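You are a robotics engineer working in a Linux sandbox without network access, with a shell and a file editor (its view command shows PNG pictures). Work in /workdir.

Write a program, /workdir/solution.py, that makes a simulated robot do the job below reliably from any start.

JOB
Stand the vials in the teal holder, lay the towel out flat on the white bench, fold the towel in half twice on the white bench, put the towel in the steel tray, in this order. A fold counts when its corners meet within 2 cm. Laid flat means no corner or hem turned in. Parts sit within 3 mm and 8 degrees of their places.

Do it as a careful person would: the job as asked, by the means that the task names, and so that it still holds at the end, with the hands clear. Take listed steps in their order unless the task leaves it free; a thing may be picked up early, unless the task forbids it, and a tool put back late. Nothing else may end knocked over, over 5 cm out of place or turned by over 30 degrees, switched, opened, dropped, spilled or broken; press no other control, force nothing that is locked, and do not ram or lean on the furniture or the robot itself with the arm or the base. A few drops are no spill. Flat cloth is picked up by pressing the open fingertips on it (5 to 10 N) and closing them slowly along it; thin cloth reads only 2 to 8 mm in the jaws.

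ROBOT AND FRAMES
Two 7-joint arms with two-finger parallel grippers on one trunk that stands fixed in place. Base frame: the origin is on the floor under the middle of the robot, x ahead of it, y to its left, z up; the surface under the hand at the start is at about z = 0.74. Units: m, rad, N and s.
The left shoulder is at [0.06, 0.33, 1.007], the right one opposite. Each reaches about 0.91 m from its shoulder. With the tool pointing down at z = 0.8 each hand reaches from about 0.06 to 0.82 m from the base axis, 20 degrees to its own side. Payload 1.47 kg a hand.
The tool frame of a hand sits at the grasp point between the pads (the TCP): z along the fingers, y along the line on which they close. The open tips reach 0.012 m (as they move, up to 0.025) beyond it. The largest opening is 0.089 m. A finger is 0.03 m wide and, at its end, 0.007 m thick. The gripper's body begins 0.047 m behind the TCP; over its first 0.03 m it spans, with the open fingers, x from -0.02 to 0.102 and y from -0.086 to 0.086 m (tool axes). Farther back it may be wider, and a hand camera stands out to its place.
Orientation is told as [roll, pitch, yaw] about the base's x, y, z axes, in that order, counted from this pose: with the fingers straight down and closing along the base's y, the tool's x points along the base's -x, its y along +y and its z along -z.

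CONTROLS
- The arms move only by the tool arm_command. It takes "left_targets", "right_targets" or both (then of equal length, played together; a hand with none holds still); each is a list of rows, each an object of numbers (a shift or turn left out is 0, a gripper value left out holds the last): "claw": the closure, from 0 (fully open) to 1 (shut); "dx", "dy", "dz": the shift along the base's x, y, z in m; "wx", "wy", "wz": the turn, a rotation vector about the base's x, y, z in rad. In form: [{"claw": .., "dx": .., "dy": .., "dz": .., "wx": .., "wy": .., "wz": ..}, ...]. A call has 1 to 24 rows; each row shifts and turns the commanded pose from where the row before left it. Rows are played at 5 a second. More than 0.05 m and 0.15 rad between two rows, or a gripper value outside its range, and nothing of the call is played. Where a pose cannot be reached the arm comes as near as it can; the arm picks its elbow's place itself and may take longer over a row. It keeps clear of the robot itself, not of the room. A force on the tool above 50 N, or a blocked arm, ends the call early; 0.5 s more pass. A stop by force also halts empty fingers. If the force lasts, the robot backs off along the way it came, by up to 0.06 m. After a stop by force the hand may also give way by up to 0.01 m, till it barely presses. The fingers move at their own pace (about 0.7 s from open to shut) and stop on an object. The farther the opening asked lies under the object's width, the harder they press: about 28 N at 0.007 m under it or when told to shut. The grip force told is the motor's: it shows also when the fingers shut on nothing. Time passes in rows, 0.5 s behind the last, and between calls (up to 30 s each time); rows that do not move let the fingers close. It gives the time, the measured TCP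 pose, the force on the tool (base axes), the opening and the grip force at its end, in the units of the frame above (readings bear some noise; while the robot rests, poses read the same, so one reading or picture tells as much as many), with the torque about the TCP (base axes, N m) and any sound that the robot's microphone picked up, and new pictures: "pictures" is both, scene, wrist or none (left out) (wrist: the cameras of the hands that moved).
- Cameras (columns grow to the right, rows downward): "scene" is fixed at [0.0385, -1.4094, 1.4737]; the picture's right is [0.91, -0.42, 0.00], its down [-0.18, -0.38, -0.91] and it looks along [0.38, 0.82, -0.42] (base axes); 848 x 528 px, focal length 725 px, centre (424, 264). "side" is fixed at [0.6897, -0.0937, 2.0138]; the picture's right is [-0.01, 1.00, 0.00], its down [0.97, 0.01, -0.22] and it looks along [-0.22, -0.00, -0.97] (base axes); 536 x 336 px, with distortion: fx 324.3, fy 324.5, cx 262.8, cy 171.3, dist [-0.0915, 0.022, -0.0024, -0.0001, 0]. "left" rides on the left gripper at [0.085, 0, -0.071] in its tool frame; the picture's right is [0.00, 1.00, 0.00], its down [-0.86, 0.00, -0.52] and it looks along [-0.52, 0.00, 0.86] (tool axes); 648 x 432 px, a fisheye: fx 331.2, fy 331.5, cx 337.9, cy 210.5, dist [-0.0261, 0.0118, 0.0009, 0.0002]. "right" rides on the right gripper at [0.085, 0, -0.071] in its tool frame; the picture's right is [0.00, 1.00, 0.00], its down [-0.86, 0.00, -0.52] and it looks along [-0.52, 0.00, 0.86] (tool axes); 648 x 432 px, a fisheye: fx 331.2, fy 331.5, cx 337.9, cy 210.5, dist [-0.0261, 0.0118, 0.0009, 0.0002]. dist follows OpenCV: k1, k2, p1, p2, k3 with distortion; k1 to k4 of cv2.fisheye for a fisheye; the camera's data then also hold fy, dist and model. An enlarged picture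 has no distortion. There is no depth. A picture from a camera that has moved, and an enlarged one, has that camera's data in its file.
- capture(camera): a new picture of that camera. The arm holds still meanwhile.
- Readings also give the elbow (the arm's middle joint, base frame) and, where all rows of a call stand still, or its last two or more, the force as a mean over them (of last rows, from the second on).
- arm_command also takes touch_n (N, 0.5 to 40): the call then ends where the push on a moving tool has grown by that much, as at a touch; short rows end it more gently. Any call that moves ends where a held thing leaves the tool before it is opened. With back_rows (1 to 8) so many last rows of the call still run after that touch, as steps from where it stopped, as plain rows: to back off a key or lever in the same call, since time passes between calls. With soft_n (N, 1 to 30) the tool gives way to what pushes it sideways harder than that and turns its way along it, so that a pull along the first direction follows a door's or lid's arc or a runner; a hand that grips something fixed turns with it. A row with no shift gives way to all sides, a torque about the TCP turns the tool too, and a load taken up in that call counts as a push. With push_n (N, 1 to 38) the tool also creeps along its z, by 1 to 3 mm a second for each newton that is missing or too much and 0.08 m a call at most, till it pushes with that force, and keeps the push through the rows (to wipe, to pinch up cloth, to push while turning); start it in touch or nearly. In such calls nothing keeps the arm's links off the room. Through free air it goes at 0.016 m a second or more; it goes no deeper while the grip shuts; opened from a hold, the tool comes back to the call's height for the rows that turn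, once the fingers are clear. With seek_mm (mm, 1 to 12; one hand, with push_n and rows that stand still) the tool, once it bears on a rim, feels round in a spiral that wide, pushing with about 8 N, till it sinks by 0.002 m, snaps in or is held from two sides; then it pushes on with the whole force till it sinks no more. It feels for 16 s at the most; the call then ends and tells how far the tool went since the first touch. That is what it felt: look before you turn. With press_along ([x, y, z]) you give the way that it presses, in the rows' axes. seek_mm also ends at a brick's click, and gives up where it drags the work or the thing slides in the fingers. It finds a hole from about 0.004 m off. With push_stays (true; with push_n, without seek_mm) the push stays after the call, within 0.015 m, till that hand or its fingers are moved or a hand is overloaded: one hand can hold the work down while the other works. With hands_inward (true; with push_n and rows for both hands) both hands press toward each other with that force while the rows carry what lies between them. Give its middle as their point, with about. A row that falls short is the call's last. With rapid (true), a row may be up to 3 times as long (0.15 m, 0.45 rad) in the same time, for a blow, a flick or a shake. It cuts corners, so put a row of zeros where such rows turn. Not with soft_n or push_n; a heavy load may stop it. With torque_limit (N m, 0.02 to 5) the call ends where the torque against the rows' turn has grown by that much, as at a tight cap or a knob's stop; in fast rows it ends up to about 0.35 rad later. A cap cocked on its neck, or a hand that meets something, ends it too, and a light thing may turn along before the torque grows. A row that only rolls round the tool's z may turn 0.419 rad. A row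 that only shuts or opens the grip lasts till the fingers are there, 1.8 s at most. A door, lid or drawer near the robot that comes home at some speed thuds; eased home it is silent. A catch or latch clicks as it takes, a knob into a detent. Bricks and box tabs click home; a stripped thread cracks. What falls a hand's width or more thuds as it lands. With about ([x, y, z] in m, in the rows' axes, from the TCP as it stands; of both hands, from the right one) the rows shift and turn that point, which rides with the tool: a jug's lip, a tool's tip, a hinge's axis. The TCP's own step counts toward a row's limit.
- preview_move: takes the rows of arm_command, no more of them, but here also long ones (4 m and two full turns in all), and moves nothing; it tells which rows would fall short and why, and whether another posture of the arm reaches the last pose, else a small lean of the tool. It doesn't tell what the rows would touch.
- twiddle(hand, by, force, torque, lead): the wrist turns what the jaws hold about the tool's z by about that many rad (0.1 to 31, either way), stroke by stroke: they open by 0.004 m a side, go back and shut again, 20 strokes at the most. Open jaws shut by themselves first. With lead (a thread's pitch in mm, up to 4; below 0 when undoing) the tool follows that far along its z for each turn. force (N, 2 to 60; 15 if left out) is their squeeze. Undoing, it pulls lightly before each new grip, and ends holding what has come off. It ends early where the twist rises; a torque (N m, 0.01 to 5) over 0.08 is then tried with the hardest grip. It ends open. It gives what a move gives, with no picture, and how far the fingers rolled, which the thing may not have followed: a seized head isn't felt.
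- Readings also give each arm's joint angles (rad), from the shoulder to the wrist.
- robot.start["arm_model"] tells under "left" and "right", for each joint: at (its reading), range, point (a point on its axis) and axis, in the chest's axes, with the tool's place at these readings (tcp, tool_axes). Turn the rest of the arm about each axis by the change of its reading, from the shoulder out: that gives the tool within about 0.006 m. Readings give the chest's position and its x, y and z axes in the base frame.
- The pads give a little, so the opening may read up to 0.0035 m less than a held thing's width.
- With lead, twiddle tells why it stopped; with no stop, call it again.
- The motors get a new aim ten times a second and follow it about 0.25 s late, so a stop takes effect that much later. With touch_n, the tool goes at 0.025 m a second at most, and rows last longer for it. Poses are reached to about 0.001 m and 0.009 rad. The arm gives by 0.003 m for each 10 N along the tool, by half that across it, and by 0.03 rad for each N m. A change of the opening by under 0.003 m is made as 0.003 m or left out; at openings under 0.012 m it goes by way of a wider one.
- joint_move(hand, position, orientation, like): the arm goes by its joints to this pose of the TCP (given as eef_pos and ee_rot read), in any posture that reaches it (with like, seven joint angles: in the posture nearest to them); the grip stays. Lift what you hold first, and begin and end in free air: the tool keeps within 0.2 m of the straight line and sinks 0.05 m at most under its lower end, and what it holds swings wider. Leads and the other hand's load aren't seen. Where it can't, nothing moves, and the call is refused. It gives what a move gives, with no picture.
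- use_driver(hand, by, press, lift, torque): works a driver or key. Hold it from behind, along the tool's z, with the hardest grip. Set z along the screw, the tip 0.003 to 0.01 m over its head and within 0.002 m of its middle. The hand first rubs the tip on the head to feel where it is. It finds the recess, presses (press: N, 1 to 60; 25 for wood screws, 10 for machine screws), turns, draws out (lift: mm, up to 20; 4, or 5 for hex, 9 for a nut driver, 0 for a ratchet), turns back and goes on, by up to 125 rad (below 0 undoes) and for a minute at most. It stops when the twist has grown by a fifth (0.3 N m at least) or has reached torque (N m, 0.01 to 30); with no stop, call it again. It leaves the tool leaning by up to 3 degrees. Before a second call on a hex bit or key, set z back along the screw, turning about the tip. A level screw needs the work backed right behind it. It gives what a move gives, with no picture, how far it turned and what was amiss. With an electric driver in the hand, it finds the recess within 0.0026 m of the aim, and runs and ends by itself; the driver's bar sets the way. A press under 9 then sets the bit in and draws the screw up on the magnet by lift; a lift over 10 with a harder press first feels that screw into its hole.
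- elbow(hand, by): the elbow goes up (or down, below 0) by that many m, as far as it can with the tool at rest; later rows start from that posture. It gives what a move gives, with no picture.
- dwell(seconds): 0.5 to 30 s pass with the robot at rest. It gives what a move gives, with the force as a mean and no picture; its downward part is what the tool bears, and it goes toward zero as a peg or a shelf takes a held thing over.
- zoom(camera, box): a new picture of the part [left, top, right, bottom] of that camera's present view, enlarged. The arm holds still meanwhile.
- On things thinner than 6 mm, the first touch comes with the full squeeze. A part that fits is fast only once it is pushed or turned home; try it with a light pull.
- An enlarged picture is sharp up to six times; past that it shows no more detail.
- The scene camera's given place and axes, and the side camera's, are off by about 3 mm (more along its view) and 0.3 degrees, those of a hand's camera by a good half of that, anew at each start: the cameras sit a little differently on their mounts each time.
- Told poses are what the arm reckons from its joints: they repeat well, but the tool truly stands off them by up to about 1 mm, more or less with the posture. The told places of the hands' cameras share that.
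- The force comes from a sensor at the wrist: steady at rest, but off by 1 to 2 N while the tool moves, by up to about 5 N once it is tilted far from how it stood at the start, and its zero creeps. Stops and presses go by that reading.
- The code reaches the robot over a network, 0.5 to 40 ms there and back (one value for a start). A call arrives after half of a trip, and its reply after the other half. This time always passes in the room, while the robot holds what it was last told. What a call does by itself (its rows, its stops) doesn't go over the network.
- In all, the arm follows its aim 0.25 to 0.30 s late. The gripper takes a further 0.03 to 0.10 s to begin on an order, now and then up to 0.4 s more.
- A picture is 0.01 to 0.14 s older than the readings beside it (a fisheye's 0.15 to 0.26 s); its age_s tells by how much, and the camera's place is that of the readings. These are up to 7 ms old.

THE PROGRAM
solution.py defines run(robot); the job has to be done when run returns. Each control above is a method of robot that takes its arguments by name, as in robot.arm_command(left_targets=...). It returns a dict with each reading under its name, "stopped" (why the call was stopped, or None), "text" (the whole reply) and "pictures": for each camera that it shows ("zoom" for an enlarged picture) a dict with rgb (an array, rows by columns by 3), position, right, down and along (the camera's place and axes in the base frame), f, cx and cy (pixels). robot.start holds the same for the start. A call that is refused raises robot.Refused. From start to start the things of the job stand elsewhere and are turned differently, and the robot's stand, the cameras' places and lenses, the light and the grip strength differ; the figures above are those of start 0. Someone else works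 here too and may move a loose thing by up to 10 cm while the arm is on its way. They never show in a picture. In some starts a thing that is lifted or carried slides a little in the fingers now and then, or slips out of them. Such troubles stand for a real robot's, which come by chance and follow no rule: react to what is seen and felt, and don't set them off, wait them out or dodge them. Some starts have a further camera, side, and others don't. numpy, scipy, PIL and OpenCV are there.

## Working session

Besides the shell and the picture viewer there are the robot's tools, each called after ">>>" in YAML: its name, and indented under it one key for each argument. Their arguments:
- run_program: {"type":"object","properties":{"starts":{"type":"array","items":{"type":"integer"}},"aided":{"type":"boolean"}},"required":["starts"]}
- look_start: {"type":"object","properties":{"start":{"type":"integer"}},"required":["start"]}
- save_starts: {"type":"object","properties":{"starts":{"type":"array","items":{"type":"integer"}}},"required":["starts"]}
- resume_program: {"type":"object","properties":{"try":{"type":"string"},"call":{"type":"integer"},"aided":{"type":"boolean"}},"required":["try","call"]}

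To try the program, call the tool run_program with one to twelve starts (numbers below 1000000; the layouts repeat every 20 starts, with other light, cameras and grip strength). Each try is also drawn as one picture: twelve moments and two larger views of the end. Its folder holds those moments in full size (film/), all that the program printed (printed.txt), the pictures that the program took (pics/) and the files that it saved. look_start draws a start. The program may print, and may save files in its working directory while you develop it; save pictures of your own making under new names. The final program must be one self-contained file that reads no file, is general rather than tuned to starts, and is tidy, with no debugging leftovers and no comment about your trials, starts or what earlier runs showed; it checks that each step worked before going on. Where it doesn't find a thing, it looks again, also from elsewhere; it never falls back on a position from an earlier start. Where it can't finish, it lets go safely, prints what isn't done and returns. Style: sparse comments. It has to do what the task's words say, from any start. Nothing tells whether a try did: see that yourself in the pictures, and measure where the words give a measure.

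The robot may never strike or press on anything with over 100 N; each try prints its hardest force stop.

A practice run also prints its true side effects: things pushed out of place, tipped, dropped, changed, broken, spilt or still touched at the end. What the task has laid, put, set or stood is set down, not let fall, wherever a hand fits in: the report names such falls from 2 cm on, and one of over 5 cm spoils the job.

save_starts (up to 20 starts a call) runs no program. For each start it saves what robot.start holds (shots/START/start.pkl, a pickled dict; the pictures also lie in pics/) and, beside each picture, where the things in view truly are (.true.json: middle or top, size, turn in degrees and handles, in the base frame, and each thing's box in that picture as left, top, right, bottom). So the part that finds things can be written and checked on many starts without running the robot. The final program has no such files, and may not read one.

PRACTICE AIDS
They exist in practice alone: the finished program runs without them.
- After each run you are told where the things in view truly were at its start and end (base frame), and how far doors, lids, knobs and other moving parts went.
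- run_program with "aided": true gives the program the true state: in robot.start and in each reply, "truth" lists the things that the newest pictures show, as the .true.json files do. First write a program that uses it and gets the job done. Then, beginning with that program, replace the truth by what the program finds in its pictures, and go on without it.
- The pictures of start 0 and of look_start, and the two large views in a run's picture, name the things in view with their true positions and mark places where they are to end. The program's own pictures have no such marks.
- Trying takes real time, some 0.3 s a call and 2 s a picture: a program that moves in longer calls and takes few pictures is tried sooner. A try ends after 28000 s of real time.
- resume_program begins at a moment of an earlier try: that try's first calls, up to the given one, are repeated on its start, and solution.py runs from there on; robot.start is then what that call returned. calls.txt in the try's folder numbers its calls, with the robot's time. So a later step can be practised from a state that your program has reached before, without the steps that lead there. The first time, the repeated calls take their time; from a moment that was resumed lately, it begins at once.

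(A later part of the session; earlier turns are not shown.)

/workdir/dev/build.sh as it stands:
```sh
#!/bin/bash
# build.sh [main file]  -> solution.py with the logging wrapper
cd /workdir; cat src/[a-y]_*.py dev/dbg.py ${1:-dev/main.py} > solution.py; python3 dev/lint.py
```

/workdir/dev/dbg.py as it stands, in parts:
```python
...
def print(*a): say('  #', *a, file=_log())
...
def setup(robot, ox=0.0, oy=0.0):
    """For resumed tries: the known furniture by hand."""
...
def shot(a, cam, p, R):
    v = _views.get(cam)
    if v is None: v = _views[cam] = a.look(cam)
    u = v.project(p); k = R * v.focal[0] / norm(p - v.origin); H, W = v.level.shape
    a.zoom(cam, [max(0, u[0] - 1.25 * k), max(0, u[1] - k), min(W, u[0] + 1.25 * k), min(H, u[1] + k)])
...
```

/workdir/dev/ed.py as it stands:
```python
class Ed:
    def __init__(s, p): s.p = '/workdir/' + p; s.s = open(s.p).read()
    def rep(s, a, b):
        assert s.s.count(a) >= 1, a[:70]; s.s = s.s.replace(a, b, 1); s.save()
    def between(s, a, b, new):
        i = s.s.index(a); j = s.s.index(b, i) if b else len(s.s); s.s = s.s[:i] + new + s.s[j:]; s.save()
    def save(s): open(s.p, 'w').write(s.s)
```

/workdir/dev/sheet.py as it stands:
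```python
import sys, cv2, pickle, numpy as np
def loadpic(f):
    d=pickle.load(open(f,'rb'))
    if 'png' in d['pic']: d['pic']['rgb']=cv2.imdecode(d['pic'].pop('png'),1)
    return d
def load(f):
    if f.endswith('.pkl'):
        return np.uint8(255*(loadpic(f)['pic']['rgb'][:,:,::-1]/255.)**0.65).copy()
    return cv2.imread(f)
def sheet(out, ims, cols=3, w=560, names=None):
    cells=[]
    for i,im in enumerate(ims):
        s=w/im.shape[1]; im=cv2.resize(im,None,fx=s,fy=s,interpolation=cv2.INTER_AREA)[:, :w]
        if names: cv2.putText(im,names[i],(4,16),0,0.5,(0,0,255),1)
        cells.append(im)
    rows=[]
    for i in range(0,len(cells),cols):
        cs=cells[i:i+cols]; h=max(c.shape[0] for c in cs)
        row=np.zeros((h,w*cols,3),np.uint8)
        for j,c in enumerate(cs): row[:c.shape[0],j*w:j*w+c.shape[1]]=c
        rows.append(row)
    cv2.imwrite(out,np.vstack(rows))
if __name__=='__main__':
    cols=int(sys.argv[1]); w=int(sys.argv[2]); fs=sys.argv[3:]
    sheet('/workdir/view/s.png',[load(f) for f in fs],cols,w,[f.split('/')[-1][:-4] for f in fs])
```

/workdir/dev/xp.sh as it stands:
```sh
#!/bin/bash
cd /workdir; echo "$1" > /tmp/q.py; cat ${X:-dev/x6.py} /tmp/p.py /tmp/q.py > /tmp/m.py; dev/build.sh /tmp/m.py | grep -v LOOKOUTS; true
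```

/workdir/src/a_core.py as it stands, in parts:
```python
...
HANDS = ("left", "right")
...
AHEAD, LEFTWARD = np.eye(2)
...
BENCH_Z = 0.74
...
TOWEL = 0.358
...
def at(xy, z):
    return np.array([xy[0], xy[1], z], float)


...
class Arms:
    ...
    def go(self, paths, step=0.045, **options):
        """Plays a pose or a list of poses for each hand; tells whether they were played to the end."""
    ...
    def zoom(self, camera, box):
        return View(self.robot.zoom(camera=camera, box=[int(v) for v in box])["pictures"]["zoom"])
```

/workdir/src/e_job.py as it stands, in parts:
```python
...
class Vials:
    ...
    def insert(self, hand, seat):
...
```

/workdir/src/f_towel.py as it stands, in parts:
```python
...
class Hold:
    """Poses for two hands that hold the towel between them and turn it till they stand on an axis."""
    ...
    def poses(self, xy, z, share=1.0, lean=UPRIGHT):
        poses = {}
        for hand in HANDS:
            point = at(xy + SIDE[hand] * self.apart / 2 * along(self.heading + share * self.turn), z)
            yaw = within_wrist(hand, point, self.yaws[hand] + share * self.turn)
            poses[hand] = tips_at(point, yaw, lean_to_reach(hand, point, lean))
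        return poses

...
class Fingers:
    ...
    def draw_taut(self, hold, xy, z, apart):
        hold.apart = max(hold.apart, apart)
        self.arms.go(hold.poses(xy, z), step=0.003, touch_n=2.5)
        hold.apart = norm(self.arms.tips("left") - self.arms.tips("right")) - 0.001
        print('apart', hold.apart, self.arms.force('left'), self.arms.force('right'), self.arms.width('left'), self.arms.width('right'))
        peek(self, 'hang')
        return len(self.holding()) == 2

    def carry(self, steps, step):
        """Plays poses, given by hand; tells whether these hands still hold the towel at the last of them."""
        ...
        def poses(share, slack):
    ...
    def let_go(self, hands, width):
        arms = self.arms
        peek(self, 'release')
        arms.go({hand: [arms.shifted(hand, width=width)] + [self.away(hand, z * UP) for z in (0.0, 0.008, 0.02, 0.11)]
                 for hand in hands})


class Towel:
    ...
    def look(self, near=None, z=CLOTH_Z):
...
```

View /workdir/view/s.png

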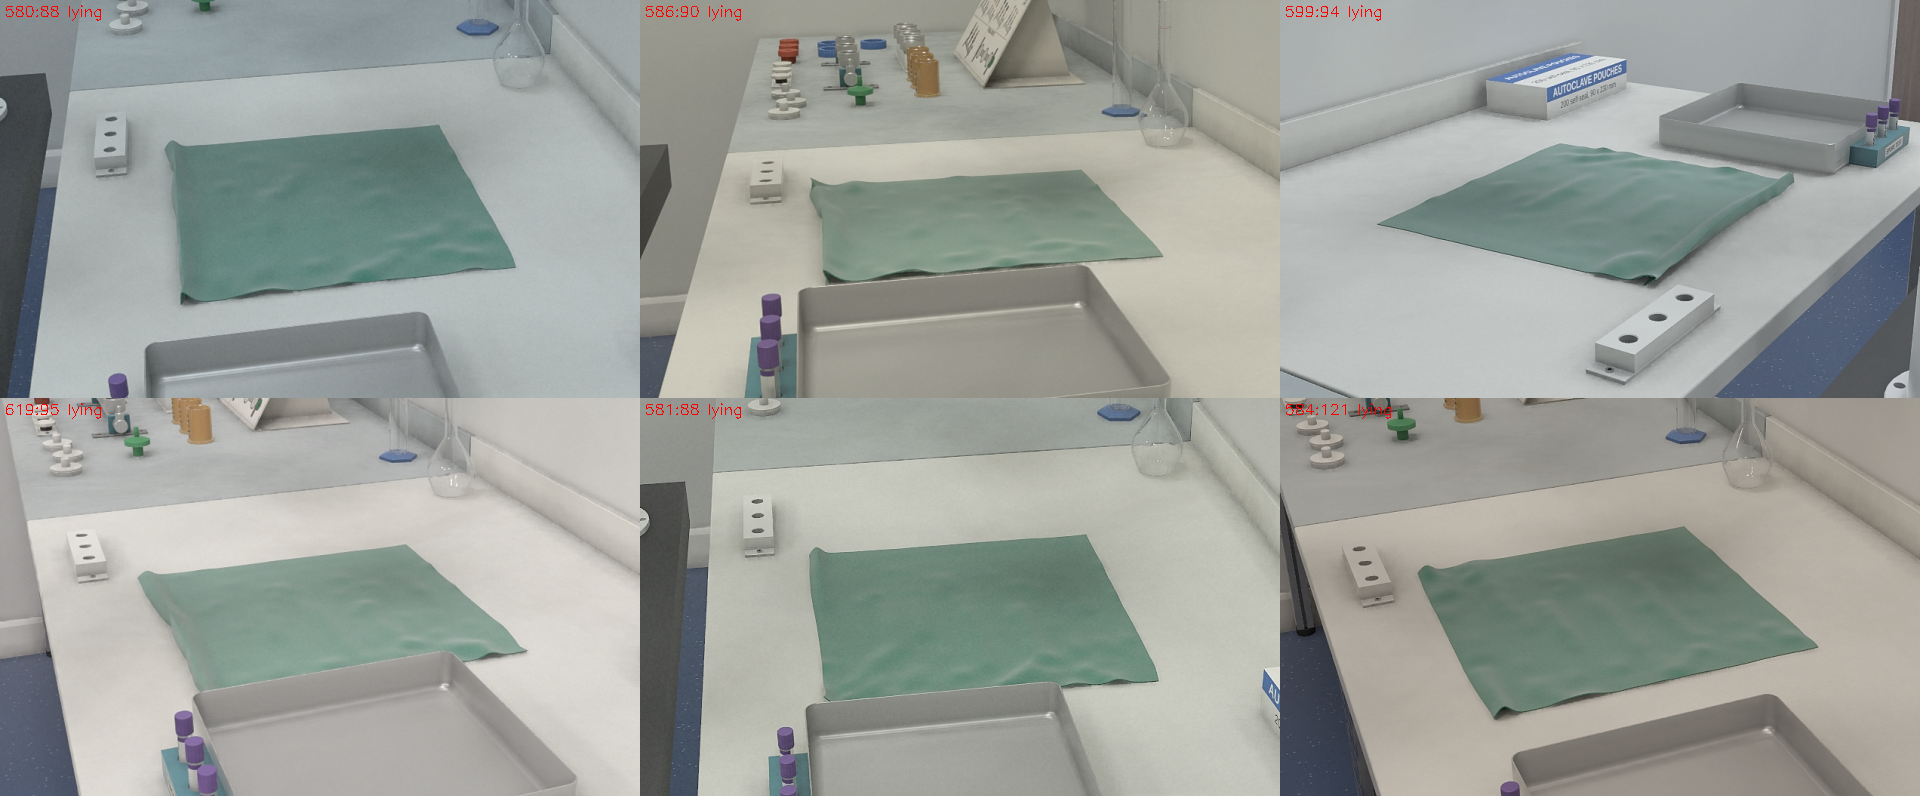

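```bash
cd /workdir && sed -n '/NOTE hem/,/== fold_once/p' runs/085_start599/log.txt | cut -c1-230 | tail -16; grep spot runs/085_start599/log.txt | tail -1; for s in 580 586 619; do sed -n '/NOTE hem/,/== fold_once/p' runs/085_start$s/log.txt | grep -B1 apart | cut -c1-100; grep spot runs/085_start$s/log.txt | tail -1; done
```

```text
83 arm_command 5s t=158.4 L n4 [0.6833,0.3348,0.7967] r[0.02,0.0,-2.31] F[-0.1,-0.2,-0.1] w0.0029 g12 j7 0.81 R n4 [0.478,0.1103,0.7966] r[0.02,0.0,-2.31] F[-0.4,0.2,-0.1] w0.0029 g8 j7 -0.03 
  # widths [0.0029, 0.0029]
84 arm_command 13s t=161.8 L n13 [0.4955,0.2364,1.1248] r[-0.01,0.0,-1.57] F[0.0,0.0,-0.2] w0.0029 g12 j7 1.78 R n13 [0.4959,-0.0688,1.1246] r[-0.0,-0.01,-1.57] F[-0.3,0.2,-0.3] w0.0029 g8 j7 -1.03 
85 arm_command 6s t=163.7 L n6 [0.4958,0.2477,1.1249] r[-0.01,-0.0,-1.57] F[0.0,-1.7,0.0] w0.0029 g11 j7 1.75 R n6 [0.496,-0.0798,1.124] r[-0.01,-0.0,-1.57] F[-0.2,1.9,-0.1] w0.0029 g8 j7 -1.05 {'touch_n': 2.5} !! stopped in row 6
  # apart 0.3265260214198432 [ 0.  -1.7  0. ] [-0.2  1.9 -0.1] 0.0029 0.0029
86 arm_command 19s t=169.2 L n24 [0.4808,0.248,0.8327] r[-0.0,-0.0,-1.57] F[0.2,-1.1,-0.3] w0.0029 g12 j7 1.77 R n24 [0.4819,-0.0789,0.8334] r[0.0,-0.01,-1.57] F[-0.4,1.1,-0.3] w0.0029 g8 j7 -1.03 
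87 arm_command 5s t=170.6 L n4 [0.3882,0.248,0.7701] r[0.0,0.0,-1.57] F[0.0,-0.9,0.3] w0.0029 g12 j7 1.82 R n4 [0.3896,-0.0787,0.7712] r[0.0,-0.01,-1.57] F[-0.5,1.1,-0.2] w0.0029 g8 j7 -0.90 
88 arm_command 7s t=172.7 L n6 [0.3881,0.2477,0.8799] r[0.0,-0.0,-1.57] F[-0.1,-0.2,0.0] w0.0445 g0 j7 1.81 R n6 [0.3889,-0.079,0.8803] r[0.0,-0.0,-1.57] F[-0.3,0.1,0.2] w0.0449 g0 j7 -0.92 
89 arm_command 2s t=174.8 L n7 [0.5476,0.2348,1.1399] r[0.0,-0.0,-1.57] F[-0.1,0.2,0.1] w0.0156 g0 j7 1.77 R n7 [0.5488,-0.0659,1.1408] r[-0.01,-0.0,-1.73] F[-0.4,0.0,-0.2] w0.0156 g0 j7 -0.92 
90 arm_command 3s t=177.2 R n9 [0.5483,-0.0656,1.1397] r[0.0,-0.01,1.57] F[-0.3,0.4,-0.1] w0.0156 g0 j7 1.98 
91 arm_command 1s t=178.1 L n2 [0.5476,0.2348,1.1399] r[0.0,-0.0,-1.57] F[-0.2,0.0,0.1] w0.0156 g0 j7 1.77 R n2 [0.5483,-0.0655,1.1401] r[-0.0,-0.01,1.57] F[-0.4,0.2,-0.1] w0.0156 g0 j7 1.98 
92 capture 2s {'camera': 'left'} [[0.38,-0.094,0.741],[0.715,-0.078,0.741],[0.698,0.279,0.741],[0.375,0.261,0.741]] open 0.95 top 0.756
93 capture 1s {'camera': 'right'} [[0.38,-0.094,0.741],[0.715,-0.078,0.741],[0.698,0.279,0.741],[0.375,0.261,0.741]] open 0.95 top 0.756
  # cloth share 0.942 whole 1 ragged 0.003 sides [0.358 0.339 0.356 0.338] missing [0.003 0.004 0.001 0.003] quad [[0.363, 0.262], [0.378, -0.095], [0.716, -0.076], [0.701, 0.279]]
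  #   TRUE n93 open 0.95 top 0.756 [[0.38, -0.094, 0.741], [0.715, -0.078, 0.741], [0.698, 0.279, 0.741], [0.375, 0.261, 0.741]] d [324, 335, 355, 357, 480, 490]
  # == fold_once
  # spot [0.548 0.084] pair {'left': array([0.6814, 0.3572]), 'right': array([0.4568, 0.1123])} True
79 arm_command 2s t=137.8 L n2 [0.4514,0.1682,1.1248] r[-0.01,-0.0,-1.57] F[0.1,-2.3,0.2] w0.0027 g8
  # apart 0.3348508045197914 [ 0.1 -2.3  0.2] [ 0.   1.9 -0.1] 0.0027 0.0027
  # spot [0.504 0.   ] pair {'left': array([0.6503, 0.2049]), 'right': array([ 0.3868, -0.0243])} True
81 arm_command 3s t=145.1 L n3 [0.4916,0.1686,1.1233] r[-0.01,-0.01,-1.59] F[0.0,-2.3,0.0] w0.0024 g
  # apart 0.33563605204630187 [ 0.  -2.3  0. ] [-0.1  2.  -0.3] 0.0024 0.0027
  # spot [0.544 0.   ] pair {'left': array([0.6949, 0.2149]), 'right': array([ 0.4428, -0.032 ])} True
86 arm_command 5s t=162.0 L n4 [0.4917,0.2492,1.122] r[0.0,-0.0,-1.57] F[0.1,-1.9,-0.3] w0.0022 g17 
  # apart 0.3323808174566702 [ 0.1 -1.9 -0.3] [ 0.   1.9 -0.3] 0.0022 0.003
  # spot [0.544 0.082] pair {'left': array([0.6803, 0.3032]), 'right': array([0.4868, 0.018 ])} True
```

```bash
cd /workdir && cat > dev/x24.py <<'E'

def run(robot):
    r, a, b, t = setup(robot, OX, OY)
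    f = t.fingers; hold = Hold(a, LEFTWARD); way = -AHEAD; spot = np.array(SPOT)
    top, start, end = BENCH_Z + TOWEL + 0.005, spot - (TOWEL / 2 + 0.03) * way, spot + (TOWEL / 2 - 0.02) * way
    def shots():
        for h in HANDS: a.zoom(h, [338 - 130, 255 - 110, 338 + 130, 255 + 100])
        shot(a, 'scene', at(end, .76), .12)
    f.carry([hold.poses(start + s * (end - start), BENCH_Z + h, lean=l * way) for s, h, l in ((0, top - BENCH_Z, 0), (.4, .2, 0)) + KNOTS], .03)
    shots()
    f.let_go(HANDS, W)
    shots()
    t.look(spot)
E
cat > /tmp/p.py <<'E'
OX,OY=.05,.15; SPOT=(.548,.084); W=.045
E
X=dev/x24.py dev/xp.sh "KNOTS=((.8,.06,0),(1,.028,0))"
```

```text
(no output)
```

>>> resume_program:
  try: "085_start599"
  call: 85
  aided: true

```text
start 599: the program ran to its end; ended at 178 s after 15 calls; force stops 0; side effects: none; picture: runs/086_start599/film.png
truly, at the start (base frame, m): spore vial middle [0.311, 0.39, 0.774], turned -90.0 degrees; spore vial middle [0.311, 0.345, 0.774], turned -90.0 degrees; spore vial middle [0.311, 0.3, 0.774], turned -90.0 degrees; towel middle [0.523, 0.34, 0.761], its own corners [[0.523, 0.318, 0.741], [0.473, 0.217, 0.75], [0.596, 0.371, 0.741], [0.546, 0.486, 0.741]], 24% lying open; white bench top [0.593, 0.045, 0.74], turned -90.0 degrees; tray top [0.477, -0.265, 0.744], turned -90.0 degrees; steel tray middle [0.459, -0.265, 0.76], turned -90.0 degrees
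truly, at the end (base frame, m): spore vial middle [0.333, -0.221, 0.774], turned -89.0 degrees; spore vial middle [0.333, -0.266, 0.774], turned -90.0 degrees; spore vial middle [0.333, -0.311, 0.774], turned -91.0 degrees; towel middle [0.53, 0.089, 0.742], its own corners [[0.367, -0.095, 0.741], [0.709, -0.083, 0.741], [0.7, 0.272, 0.741], [0.363, 0.262, 0.743]], 95% lying open; white bench top [0.593, 0.045, 0.74], turned -90.0 degrees; tray top [0.476, -0.266, 0.744], turned -90.0 degrees
```

```bash
cd /workdir && X=dev/x24.py dev/xp.sh "KNOTS=((.8,.06,.3),(1,.022,.45),(1,.012,.45))"
```

```text
(no output)
```

>>> resume_program:
  try: "085_start599"
  call: 85
  aided: true

```text
start 599: the program ran to its end; ended at 179 s after 15 calls; force stops 0; side effects: none; picture: runs/087_start599/film.png
truly, at the start (base frame, m): spore vial middle [0.311, 0.39, 0.774], turned -90.0 degrees; spore vial middle [0.311, 0.345, 0.774], turned -90.0 degrees; spore vial middle [0.311, 0.3, 0.774], turned -90.0 degrees; towel middle [0.523, 0.34, 0.761], its own corners [[0.523, 0.318, 0.741], [0.473, 0.217, 0.75], [0.596, 0.371, 0.741], [0.546, 0.486, 0.741]], 24% lying open; white bench top [0.593, 0.045, 0.74], turned -90.0 degrees; tray top [0.477, -0.265, 0.744], turned -90.0 degrees; steel tray middle [0.459, -0.265, 0.76], turned -90.0 degrees
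truly, at the end (base frame, m): spore vial middle [0.333, -0.221, 0.774], turned -89.0 degrees; spore vial middle [0.333, -0.266, 0.774], turned -90.0 degrees; spore vial middle [0.333, -0.311, 0.774], turned -91.0 degrees; towel middle [0.532, 0.09, 0.742], its own corners [[0.372, -0.095, 0.741], [0.712, -0.081, 0.741], [0.698, 0.276, 0.741], [0.365, 0.26, 0.743]], 96% lying open; white bench top [0.593, 0.045, 0.74], turned -90.0 degrees; tray top [0.476, -0.266, 0.744], turned -90.0 degrees
```

```bash
cd /workdir && grep -hE "TRUE|cloth|!!" runs/08[67]*/log.txt | cut -c1-200; python3 dev/sheet.py 6 330 runs/08[67]*/p*zoom.pkl
```

```text
  # cloth share 0.952 whole 1 ragged 0.003 sides [0.357 0.345 0.353 0.341] missing [0.002 0.004 0.003 0.002] quad [[0.362, 0.261], [0.367, -0.096], [0.712, -0.081], [0.703, 0.272]]
  #   TRUE n15 open 0.95 top 0.758 [[0.367, -0.095, 0.741], [0.709, -0.083, 0.741], [0.7, 0.272, 0.741], [0.363, 0.262, 0.743]] d [337, 342, 355, 357, 489, 496]
  # cloth share 0.945 whole 1 ragged 0.002 sides [0.356 0.344 0.356 0.337] missing [0.003 0.006 0.003 0.004] quad [[0.363, 0.26], [0.37, -0.096], [0.714, -0.079], [0.7, 0.276]]
  #   TRUE n15 open 0.96 top 0.757 [[0.372, -0.095, 0.741], [0.712, -0.081, 0.741], [0.698, 0.276, 0.741], [0.365, 0.26, 0.743]] d [333, 340, 355, 357, 487, 494]
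```

View /workdir/view/s.png

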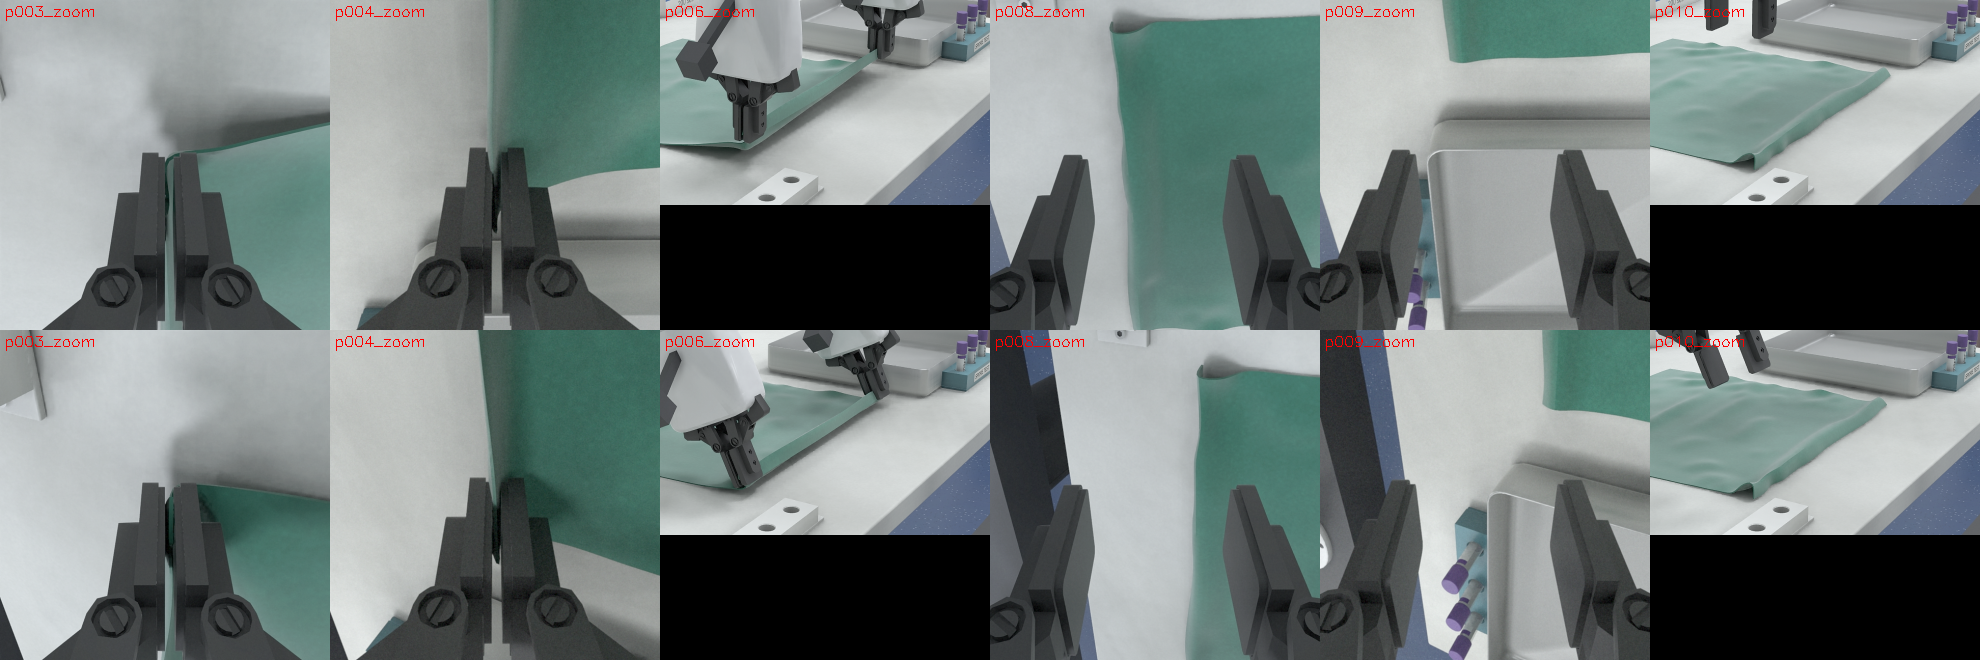

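```bash
cd /workdir && python3 - <<'E'
import sys; sys.path.insert(0,'dev')
from ed import Ed
e=Ed('dev/x24.py')
e.rep("    f.carry([hold.poses(start","""    if TAUT: f.draw_taut(hold, spot - .05 * AHEAD, top, TOWEL - .022)
    hold.apart = APART; a.go(hold.poses(spot - .05 * AHEAD, top), .004)
    shot(a, 'scene', at(spot - .05 * AHEAD, top - .1), .16)
    f.carry([hold.poses(start""")
e.rep("    shots()\n    f.let_go","    f.let_go")
e.rep("    t.look(spot)\n","    t.look(spot); shot(a, 'scene', at(spot, .75), .18)\n")
E
echo "KNOTS=((.8,.06,0),(1,.024,0),(1,.012,0))" >> /tmp/p.py; X=dev/x24.py dev/xp.sh "TAUT=0; APART=.319"
```

```text
(no output)
```

>>> resume_program:
  try: "085_start599"
  call: 84
  aided: true

```text
start 599: the program ran to its end; ended at 178 s after 15 calls; force stops 0; side effects: none; picture: runs/088_start599/film.png
truly, at the start (base frame, m): spore vial middle [0.311, 0.39, 0.774], turned -90.0 degrees; spore vial middle [0.311, 0.345, 0.774], turned -90.0 degrees; spore vial middle [0.311, 0.3, 0.774], turned -90.0 degrees; towel middle [0.523, 0.34, 0.761], its own corners [[0.523, 0.318, 0.741], [0.473, 0.217, 0.75], [0.596, 0.371, 0.741], [0.546, 0.486, 0.741]], 24% lying open; white bench top [0.593, 0.045, 0.74], turned -90.0 degrees; tray top [0.477, -0.265, 0.744], turned -90.0 degrees; steel tray middle [0.459, -0.265, 0.76], turned -90.0 degrees
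truly, at the end (base frame, m): spore vial middle [0.333, -0.221, 0.774], turned -89.0 degrees; spore vial middle [0.333, -0.266, 0.774], turned -90.0 degrees; spore vial middle [0.333, -0.311, 0.774], turned -91.0 degrees; towel middle [0.533, 0.089, 0.742], its own corners [[0.372, -0.093, 0.741], [0.713, -0.083, 0.741], [0.702, 0.274, 0.741], [0.365, 0.259, 0.744]], 98% lying open; white bench top [0.593, 0.045, 0.74], turned -90.0 degrees; tray top [0.476, -0.266, 0.744], turned -90.0 degrees
```

```bash
cd /workdir && X=dev/x24.py dev/xp.sh "TAUT=1; APART=.319"
```

```text
(no output)
```

>>> resume_program:
  try: "085_start599"
  call: 84
  aided: true

```text
start 599: the program ran to its end; ended at 180 s after 16 calls; force stops 0; side effects: none; picture: runs/089_start599/film.png
truly, at the start (base frame, m): spore vial middle [0.311, 0.39, 0.774], turned -90.0 degrees; spore vial middle [0.311, 0.345, 0.774], turned -90.0 degrees; spore vial middle [0.311, 0.3, 0.774], turned -90.0 degrees; towel middle [0.523, 0.34, 0.761], its own corners [[0.523, 0.318, 0.741], [0.473, 0.217, 0.75], [0.596, 0.371, 0.741], [0.546, 0.486, 0.741]], 24% lying open; white bench top [0.593, 0.045, 0.74], turned -90.0 degrees; tray top [0.477, -0.265, 0.744], turned -90.0 degrees; steel tray middle [0.459, -0.265, 0.76], turned -90.0 degrees
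truly, at the end (base frame, m): spore vial middle [0.333, -0.221, 0.774], turned -89.0 degrees; spore vial middle [0.333, -0.266, 0.774], turned -90.0 degrees; spore vial middle [0.333, -0.311, 0.774], turned -91.0 degrees; towel middle [0.534, 0.089, 0.742], its own corners [[0.375, -0.094, 0.741], [0.713, -0.083, 0.741], [0.701, 0.274, 0.741], [0.366, 0.258, 0.743]], 95% lying open; white bench top [0.593, 0.045, 0.74], turned -90.0 degrees; tray top [0.476, -0.266, 0.744], turned -90.0 degrees
```

```bash
cd /workdir && D=$(ls -d runs/* | tail -2); for d in $D; do grep -hE "TRUE|cloth|apart" $d/log.txt | cut -c1-200; done; python3 dev/sheet.py 5 390 $(for d in $D; do ls $d/p*zoom.pkl; done)
```

```text
  # cloth share 0.961 whole 1 ragged 0.005 sides [0.353 0.352 0.357 0.345] missing [0.006 0.012 0.004 0.003] quad [[0.36, 0.259], [0.362, -0.094], [0.714, -0.082], [0.705, 0.275]]
  #   TRUE n14 open 0.98 top 0.758 [[0.372, -0.093, 0.741], [0.713, -0.083, 0.741], [0.702, 0.274, 0.741], [0.365, 0.259, 0.744]] d [337, 341, 352, 357, 488, 494]
  # apart 0.32692595831122007 [-0.1 -1.6 -0.1] [-0.4  1.5  0.1] 0.0029 0.0029
  # cloth share 0.942 whole 1 ragged 0.004 sides [0.353 0.341 0.357 0.339] missing [0.002 0.004 0.002 0.003] quad [[0.365, 0.259], [0.375, -0.094], [0.715, -0.082], [0.704, 0.275]]
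  #   TRUE n15 open 0.95 top 0.758 [[0.375, -0.094, 0.741], [0.713, -0.083, 0.741], [0.701, 0.274, 0.741], [0.366, 0.258, 0.743]] d [335, 338, 352, 357, 487, 492]
```

View /workdir/view/s.png

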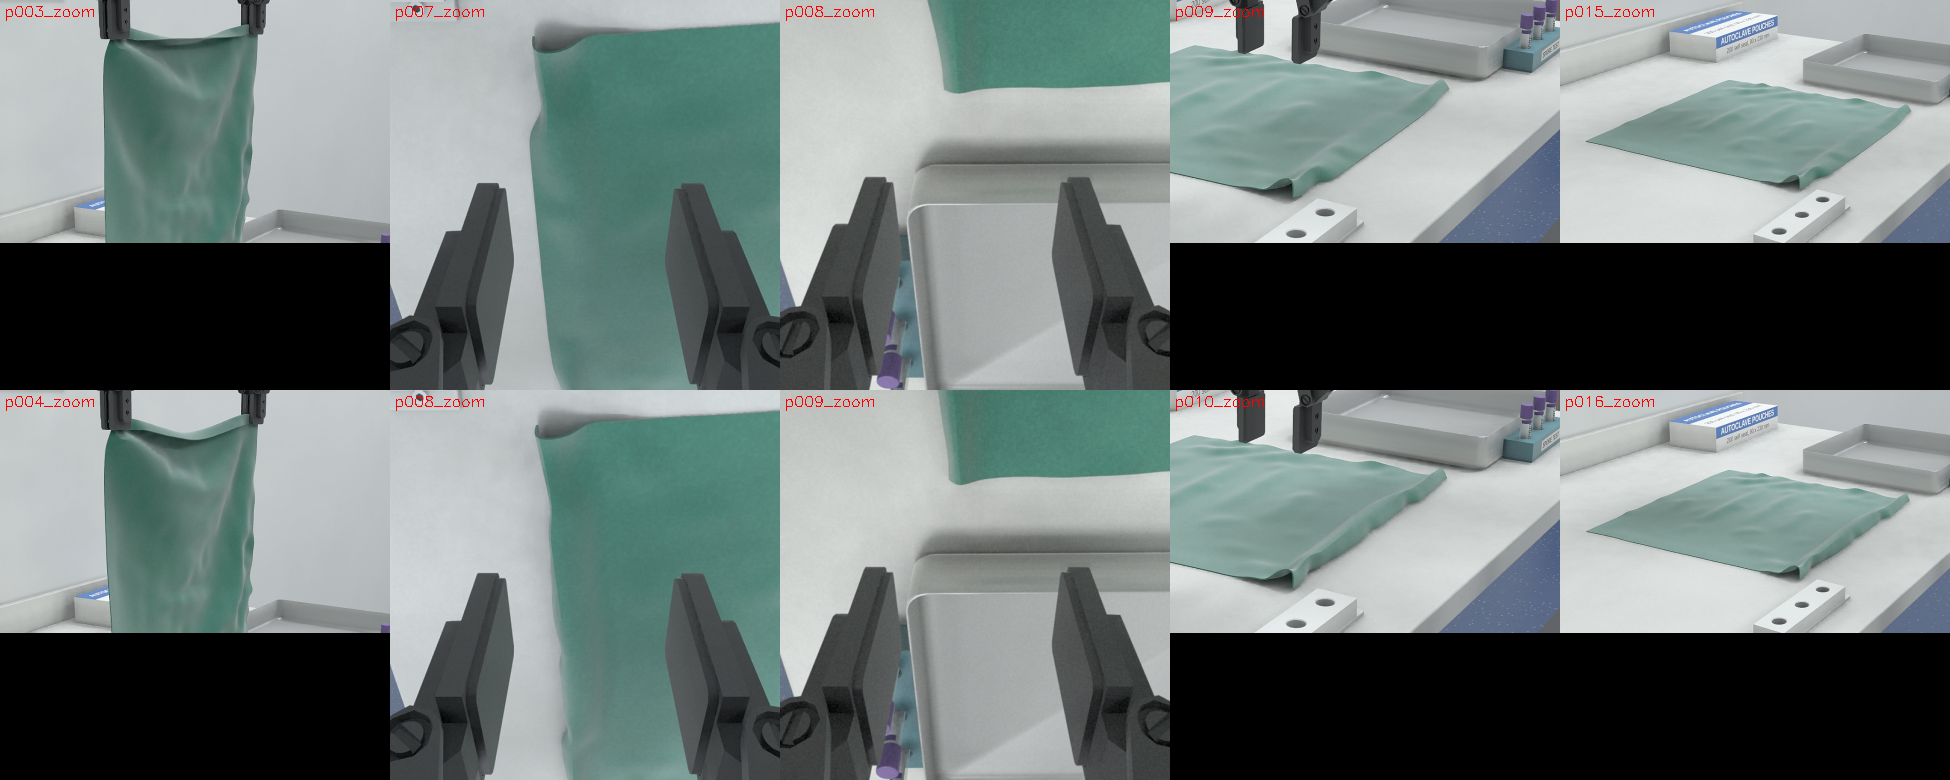

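```bash
cd /workdir && python3 - <<'E'
import sys; sys.path.insert(0,'dev')
from ed import Ed
e=Ed('dev/x24.py')
e.rep("    f.let_go","""    if LATE: f.draw_taut(hold, end, BENCH_Z + KNOTS[-1][1], TOWEL - .022)
    f.let_go""")
E
X=dev/x24.py dev/xp.sh "TAUT=0; APART=.311; LATE=1"; grep -h "# apart 0.3[0-4]" runs/08[05]*/log.txt | awk '{printf "%.3f/%s/%s ", $3, $(NF-1), $NF}'; for d in runs/08[05]*; do sed '/== fold_once/q' $d/log.txt | grep -E "NOTE|apart" | awk '/NOTE/{printf "%s ", $3} /apart/{printf "%.3f ", $3}'; echo -n "| "; done
```

```text
0.332/0.0027/0.0027 0.330/0.0027/0.0024 0.325/0.0028/0.0028 0.330/0.0028/0.0028 0.331/0.0028/0.0023 0.323/0.0024/0.0028 0.331/0.0028/0.0028 0.330/0.0028/0.0024 0.327/0.0028/0.0028 0.331/0.0028/0.0028 0.332/0.0094/0.0029 0.330/0.0025/0.0029 0.320/0.002/0.0029 0.329/0.0023/0.0029 0.309/0.0027/0.0027 0.331/0.0027/0.0027 0.326/0.004/0.0026 0.321/0.0023/0.0026 0.330/0.0026/0.0026 0.329/0.0026/0.0026 0.327/0.0029/0.0029 0.332/0.0029/0.0029 0.328/0.0029/0.0029 0.314/0.0033/0.0029 0.330/0.0029/0.0024 0.332/0.0029/0.0029 0.331/0.0029/0.002 0.321/0.0026/0.0023 0.331/0.0026/0.0026 0.337/0.002/0.0029 0.331/0.0029/0.0029 0.331/0.0029/0.0029 0.335/0.0027/0.0027 0.333/0.0027/0.0027 0.329/0.003/0.0022 0.329/0.003/0.0022 0.325/0.0023/0.0026 0.331/0.0026/0.0026 0.331/0.0026/0.0026 0.328/0.0024/0.0029 0.330/0.0029/0.0029 0.336/0.0024/0.0027 0.331/0.0027/0.0027 0.330/0.0024/0.0027 0.328/0.0027/0.0027 0.331/0.0027/0.0027 0.318/0.0023/0.0029 0.333/0.0029/0.0023 0.330/0.0029/0.0029 0.327/0.0029/0.0029 0.330/0.0029/0.0029 0.311/0.0024/0.0027 0.303/0.002/0.0024 0.332/0.0027/0.0027 0.313/0.0031/0.0028 0.333/0.0028/0.0028 0.330/0.0028/0.0028 0.332/0.0022/0.003 0.332/0.003/0.003 diag 0.390 hem 0.332 | diag 0.393 hem 0.325 hem 0.330 | diag 0.394 hem 0.323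 hem 0.331 | diag 0.393 hem 0.327 | diag 0.391 hem 0.332 | diag 0.390 hem 0.320 | diag 0.390 hem 0.309 | diag 0.394 hem 0.326 hem 0.321 hem 0.330 | diag 0.395 hem 0.327 | diag 0.392 diag 0.393 hem 0.328 hem 0.314 | diag 0.392 hem 0.332 | diag 0.388 hem 0.321 | diag 0.390 diag 0.391 hem 0.337 hem 0.331 | diag 0.392 hem 0.335 | diag 0.391 hem 0.329 | diag 0.394 hem 0.325 hem 0.331 | diag diag 0.391 hem 0.328 | diag 0.390 hem 0.336 | diag 0.393 hem 0.330 hem 0.328 | diag 0.391 hem 0.318 hem 0.333 | diag 0.393 hem 0.327 | diag 0.391 hem 0.311 hem 0.303 | diag 0.392 hem 0.313 hem 0.333 | diag 0.391 hem 0.332 | 
```

>>> resume_program:
  try: "085_start599"
  call: 84
  aided: true

```text
start 599: the program ran to its end; ended at 180 s after 16 calls; force stops 0; side effects: none; picture: runs/090_start599/film.png
truly, at the start (base frame, m): spore vial middle [0.311, 0.39, 0.774], turned -90.0 degrees; spore vial middle [0.311, 0.345, 0.774], turned -90.0 degrees; spore vial middle [0.311, 0.3, 0.774], turned -90.0 degrees; towel middle [0.523, 0.34, 0.761], its own corners [[0.523, 0.318, 0.741], [0.473, 0.217, 0.75], [0.596, 0.371, 0.741], [0.546, 0.486, 0.741]], 24% lying open; white bench top [0.593, 0.045, 0.74], turned -90.0 degrees; tray top [0.477, -0.265, 0.744], turned -90.0 degrees; steel tray middle [0.459, -0.265, 0.76], turned -90.0 degrees
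truly, at the end (base frame, m): spore vial middle [0.333, -0.221, 0.774], turned -89.0 degrees; spore vial middle [0.333, -0.266, 0.774], turned -90.0 degrees; spore vial middle [0.333, -0.311, 0.774], turned -91.0 degrees; towel middle [0.533, 0.09, 0.741], its own corners [[0.37, -0.093, 0.741], [0.712, -0.083, 0.741], [0.702, 0.274, 0.741], [0.364, 0.261, 0.743]], 98% lying open; white bench top [0.593, 0.045, 0.74], turned -90.0 degrees; tray top [0.476, -0.266, 0.744], turned -90.0 degrees
```

```bash
cd /workdir && X=dev/x24.py dev/xp.sh "TAUT=0; APART=.311; LATE=0"
```

```text
(no output)
```

>>> resume_program:
  try: "085_start599"
  call: 84
  aided: true

```text
start 599: the program ran to its end; ended at 178 s after 15 calls; force stops 0; side effects: none; picture: runs/091_start599/film.png
truly, at the start (base frame, m): spore vial middle [0.311, 0.39, 0.774], turned -90.0 degrees; spore vial middle [0.311, 0.345, 0.774], turned -90.0 degrees; spore vial middle [0.311, 0.3, 0.774], turned -90.0 degrees; towel middle [0.523, 0.34, 0.761], its own corners [[0.523, 0.318, 0.741], [0.473, 0.217, 0.75], [0.596, 0.371, 0.741], [0.546, 0.486, 0.741]], 24% lying open; white bench top [0.593, 0.045, 0.74], turned -90.0 degrees; tray top [0.477, -0.265, 0.744], turned -90.0 degrees; steel tray middle [0.459, -0.265, 0.76], turned -90.0 degrees
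truly, at the end (base frame, m): spore vial middle [0.333, -0.221, 0.774], turned -89.0 degrees; spore vial middle [0.333, -0.266, 0.774], turned -90.0 degrees; spore vial middle [0.333, -0.311, 0.774], turned -91.0 degrees; towel middle [0.535, 0.089, 0.742], its own corners [[0.372, -0.092, 0.741], [0.713, -0.082, 0.741], [0.702, 0.275, 0.741], [0.365, 0.258, 0.745]], 97% lying open; white bench top [0.593, 0.045, 0.74], turned -90.0 degrees; tray top [0.476, -0.266, 0.744], turned -90.0 degrees
```

```bash
cd /workdir && D=$(ls -d runs/* | tail -2); for d in $D; do grep -hE "TRUE|cloth|apart" $d/log.txt | cut -c1-200; done; python3 dev/sheet.py 5 390 $(for d in $D; do ls $d/p*zoom.pkl; done)
```

```text
  # apart 0.32613018873440286 [ 0.2 -0.9  0. ] [-0.4  0.8 -0.4] 0.0029 0.0029
  # cloth share 0.963 whole 1 ragged 0.005 sides [0.356 0.354 0.355 0.344] missing [0.007 0.012 0.003 0.002] quad [[0.36, 0.261], [0.361, -0.095], [0.714, -0.081], [0.704, 0.274]]
  #   TRUE n15 open 0.98 top 0.758 [[0.37, -0.093, 0.741], [0.712, -0.083, 0.741], [0.702, 0.274, 0.741], [0.364, 0.261, 0.743]] d [338, 342, 354, 357, 489, 495]
  # cloth share 0.958 whole 1 ragged 0.005 sides [0.351 0.351 0.357 0.346] missing [0.006 0.011 0.003 0.004] quad [[0.359, 0.257], [0.365, -0.093], [0.716, -0.081], [0.705, 0.276]]
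  #   TRUE n14 open 0.97 top 0.759 [[0.372, -0.092, 0.741], [0.713, -0.082, 0.741], [0.702, 0.275, 0.741], [0.365, 0.258, 0.745]] d [337, 341, 350, 357, 487, 494]
```

View /workdir/view/s.png

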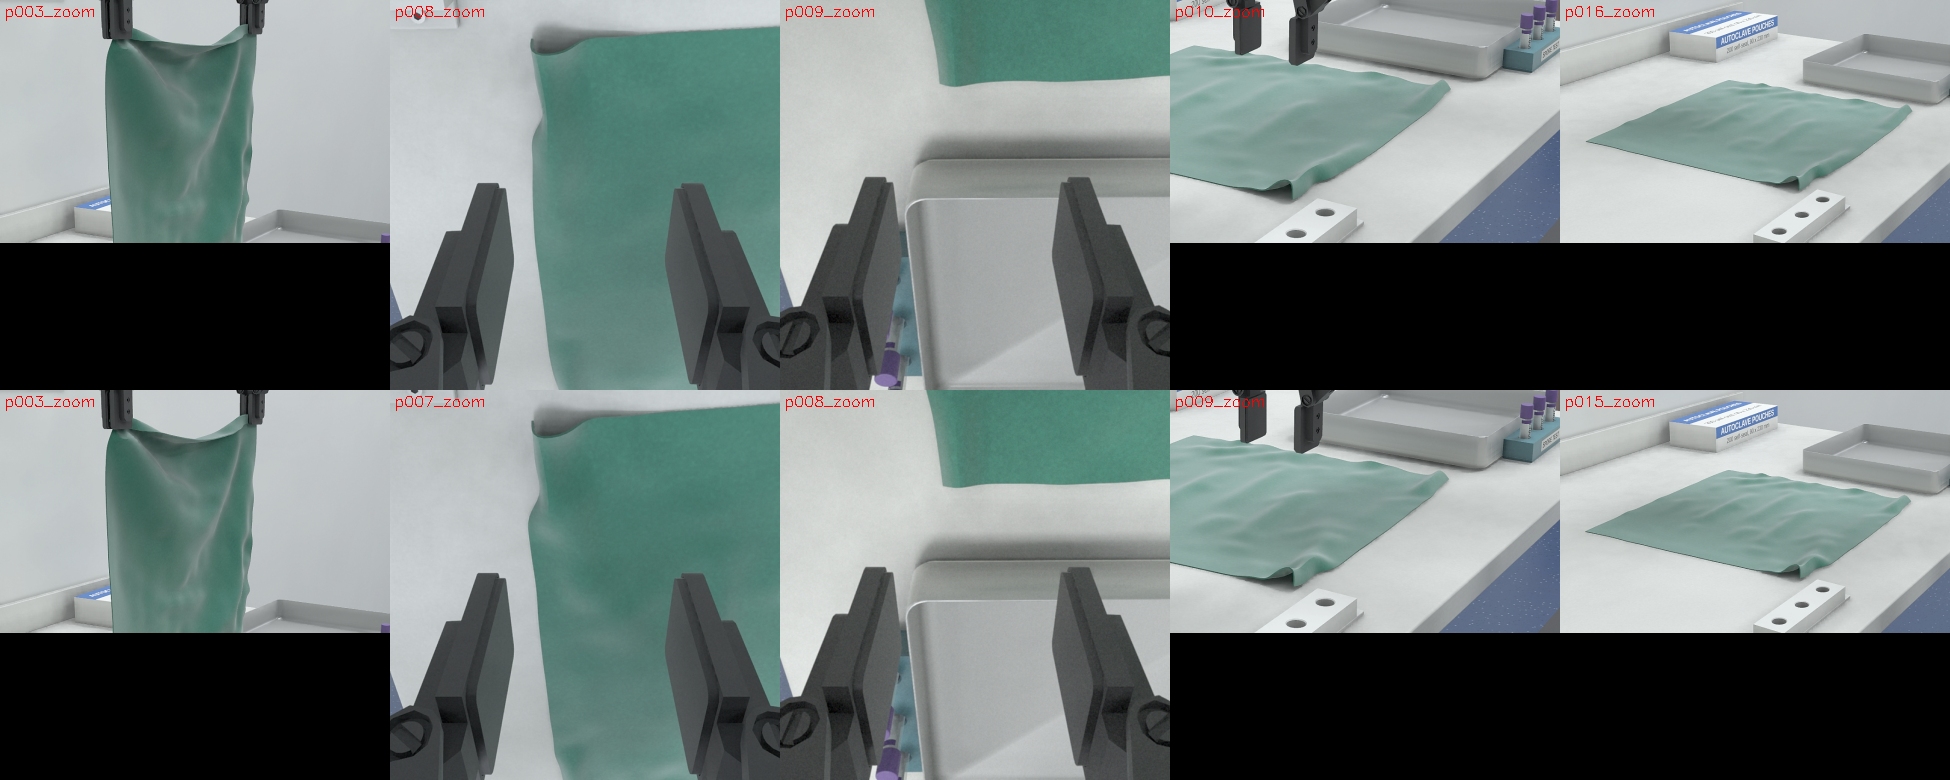

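```bash
cd /workdir && cat > dev/rel.py <<'E'
# corners relative to the lowest one after each step (mm)
import sys,re,numpy as np
for d in sys.argv[1:]:
    t=open(d+'/log.txt').read(); parts=re.split(r'== (\w+)',t); out=[d.split('start')[-1]]
    for name,body in zip(parts[1::2],parts[2::2]):
        T=re.findall(r'TRUE n\d+ open \S+ top \S+ (.*) d ',body)
        if not T or name=='spread': out.append(''.join(x[0] for x in re.findall(r'NOTE (\w+)',body)).ljust(4)); continue
        c=np.array(eval(T[-1]))*1000; f=lambda v:'%3d%3d%3d'%tuple(np.rint(v))
        if name=='fold_once':
            c=c[np.argsort(c[:,0])]; out.append('| F1')
            for p in (c[:2],c[2:]): p=p[np.argsort(p[:,2])]; out.append(f(p[1]-p[0])+';')
        else:
            c=c[np.argsort(c[:,2])]; out.append('| '+name[-2:]); out+= [f(p-c[0])+';' for p in c[1:]]
    print(*out)
E
python3 dev/rel.py runs/080* runs/085*
```

```text
500 dh   | F1   4  1  2;   6  2  1; | in   6  3  2;  -2  8  9;  -4  9 10; | ow  -8  1  0;  -1  1  9;  -7  1 11;
501 dhh  | F1   1  2  4;   3  1  1; | in   2  1  1;   6  4  3;  -3  8  7; | ow   6 -1  1;   9  1  2;   1  2  7;
502 dhh  | F1   8  6  0;   2  0  3; | in   2  1  2;  -4  3  4;  -5  7  5; | ow  -7  2  0;  -1 -1  2;  -5  5  4;
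504 dh   | F1   2  3  9;   3  1  1; | in   3  2  1;   4  3  3;  -3  4  9; | ow   5 -1  1;  10 -5  5;   1 -3 10;
506 dh   | F1   0  5  1;   1  1  1; | in   0  4  2;   5  8  4;  -3  8  8; | ow  -6  1  0;   4  4  3;  -6  6  8;
508 dh   | F1   2  3  2;   1  0  5; | in   3  1  1;   5  8  6;   1  8  9; | ow  -5  0  0;   2  5  7;  -4  5  9;
511 dh   | F1   0  2  1;  -2 -3 11; | in   2  0  4;   2  7  8;  -9 10 10; | ow   5 -1  4;   7  3  7;  -1  6 10;
515 dhhh | F1   0  3  1;   2 -3  1; | in  -2  4  1;   3  3  6;  -8  8  8; | ow  -6  2  0;   4 -1  5;  -2  0  9;
519 dh   | F1   1  3  7;   3  2  1; | in   3  3  1;   6  0  2;  -2  5  7; | ow   5  2  1;   8  0  3;   1  3  8;
524 ddhh | F1   2  4  3;   5 -1  1; | in   5  1  2;   8  0  3;  -1  3  9; | ow  -8  0  0;   3  0  4;  -6  3 10;
531 dh   | F1   8 35  0;  11  2  0; | in  99 21  0; -13222  0;   2180  0;
539 dh   | F1   5  4  6;   3  1  5; | in   4  1  3;  -1  9  6;  -4  9 11; | ow   4  5  3;   6 -1  3;  -4  6  9;
544 ddhh | F1   1 10  0;  -5 -8 17; | in   0  0  2;   1  4  5;  -7  9  7; | ow   0  3  1;  -3  4  5;  -6 -3  8;
580 dh   | F1   0  5  1;   2  2  1; | in   2  3  2;   3  4  6;  -7  6  9; | ow   0  5  2;  -2  6  6;  -2 -1  9;
581 dh   | F1   5  1 14;   2  1  1; | in   3  2  1;   1  5  3;  -1  7  6; | ow  -1  4  2;  -4  3  3;  -5  0  7;
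583 dhh  | F1   5  4  2;  -5 -6 11; | in   0 -3  3;  -5 10  5;  -3  8  5; | ow   2  0  5;  -7  2  8;  -8 -3  9;
584 ddh  | F1   0  2  1;   2  0  2; | in   1  2  2;   5  5  8;  -5  8 11; | ow   1  3  1;  -4  5  8;  -5 -2 11;
586 dh   | F1   1  3  1;  -5 -3 15; | in  -1  2  4;   7 -1  6;  -2  4 10; | ow   0  0  4;   3  6  8;   0 -1 11;
591 dhh  | F1   2 11  1;   3  4  1; | in   2  3  2;   5 11  6;  -6 15  7; | ow  -1  3  1;  -9  4  7;  -9 -3  9;
595 dhh  | F1   4  1  5;   3  2  2; | in   2  3  1;   4  3  3;  -4  8  7; | ow   0  4  2;  -1  6  3;  -4 -1  8;
599 dh   | F1   0 -3  0;   2 -2  3; | in   2  2  2;   5  2  6;  -4  7  9; | ow  -1  3  2;  -1  5  7;  -5 -1  9;
604 dhh  | F1   0  3  1;   0  0  8; | in   2  1  4;   4  4  7;  -4 10  8; | ow   0  3  6;  -2  5  8;  -6  0  9;
611 dhh  | F1   0  3  1;  -2  7  1; | in  -1  4  2;   6  9  4;  -6 15  8; | ow  -2  0  2;  -8  2  5; -12 -6  9;
619 dh   | F1   1  2  0;   5  2  1; | in   2  5  1;   6  1  7;   0  5 11; | ow  -2  5  2;   2  7  7;  -2  1 10;
```

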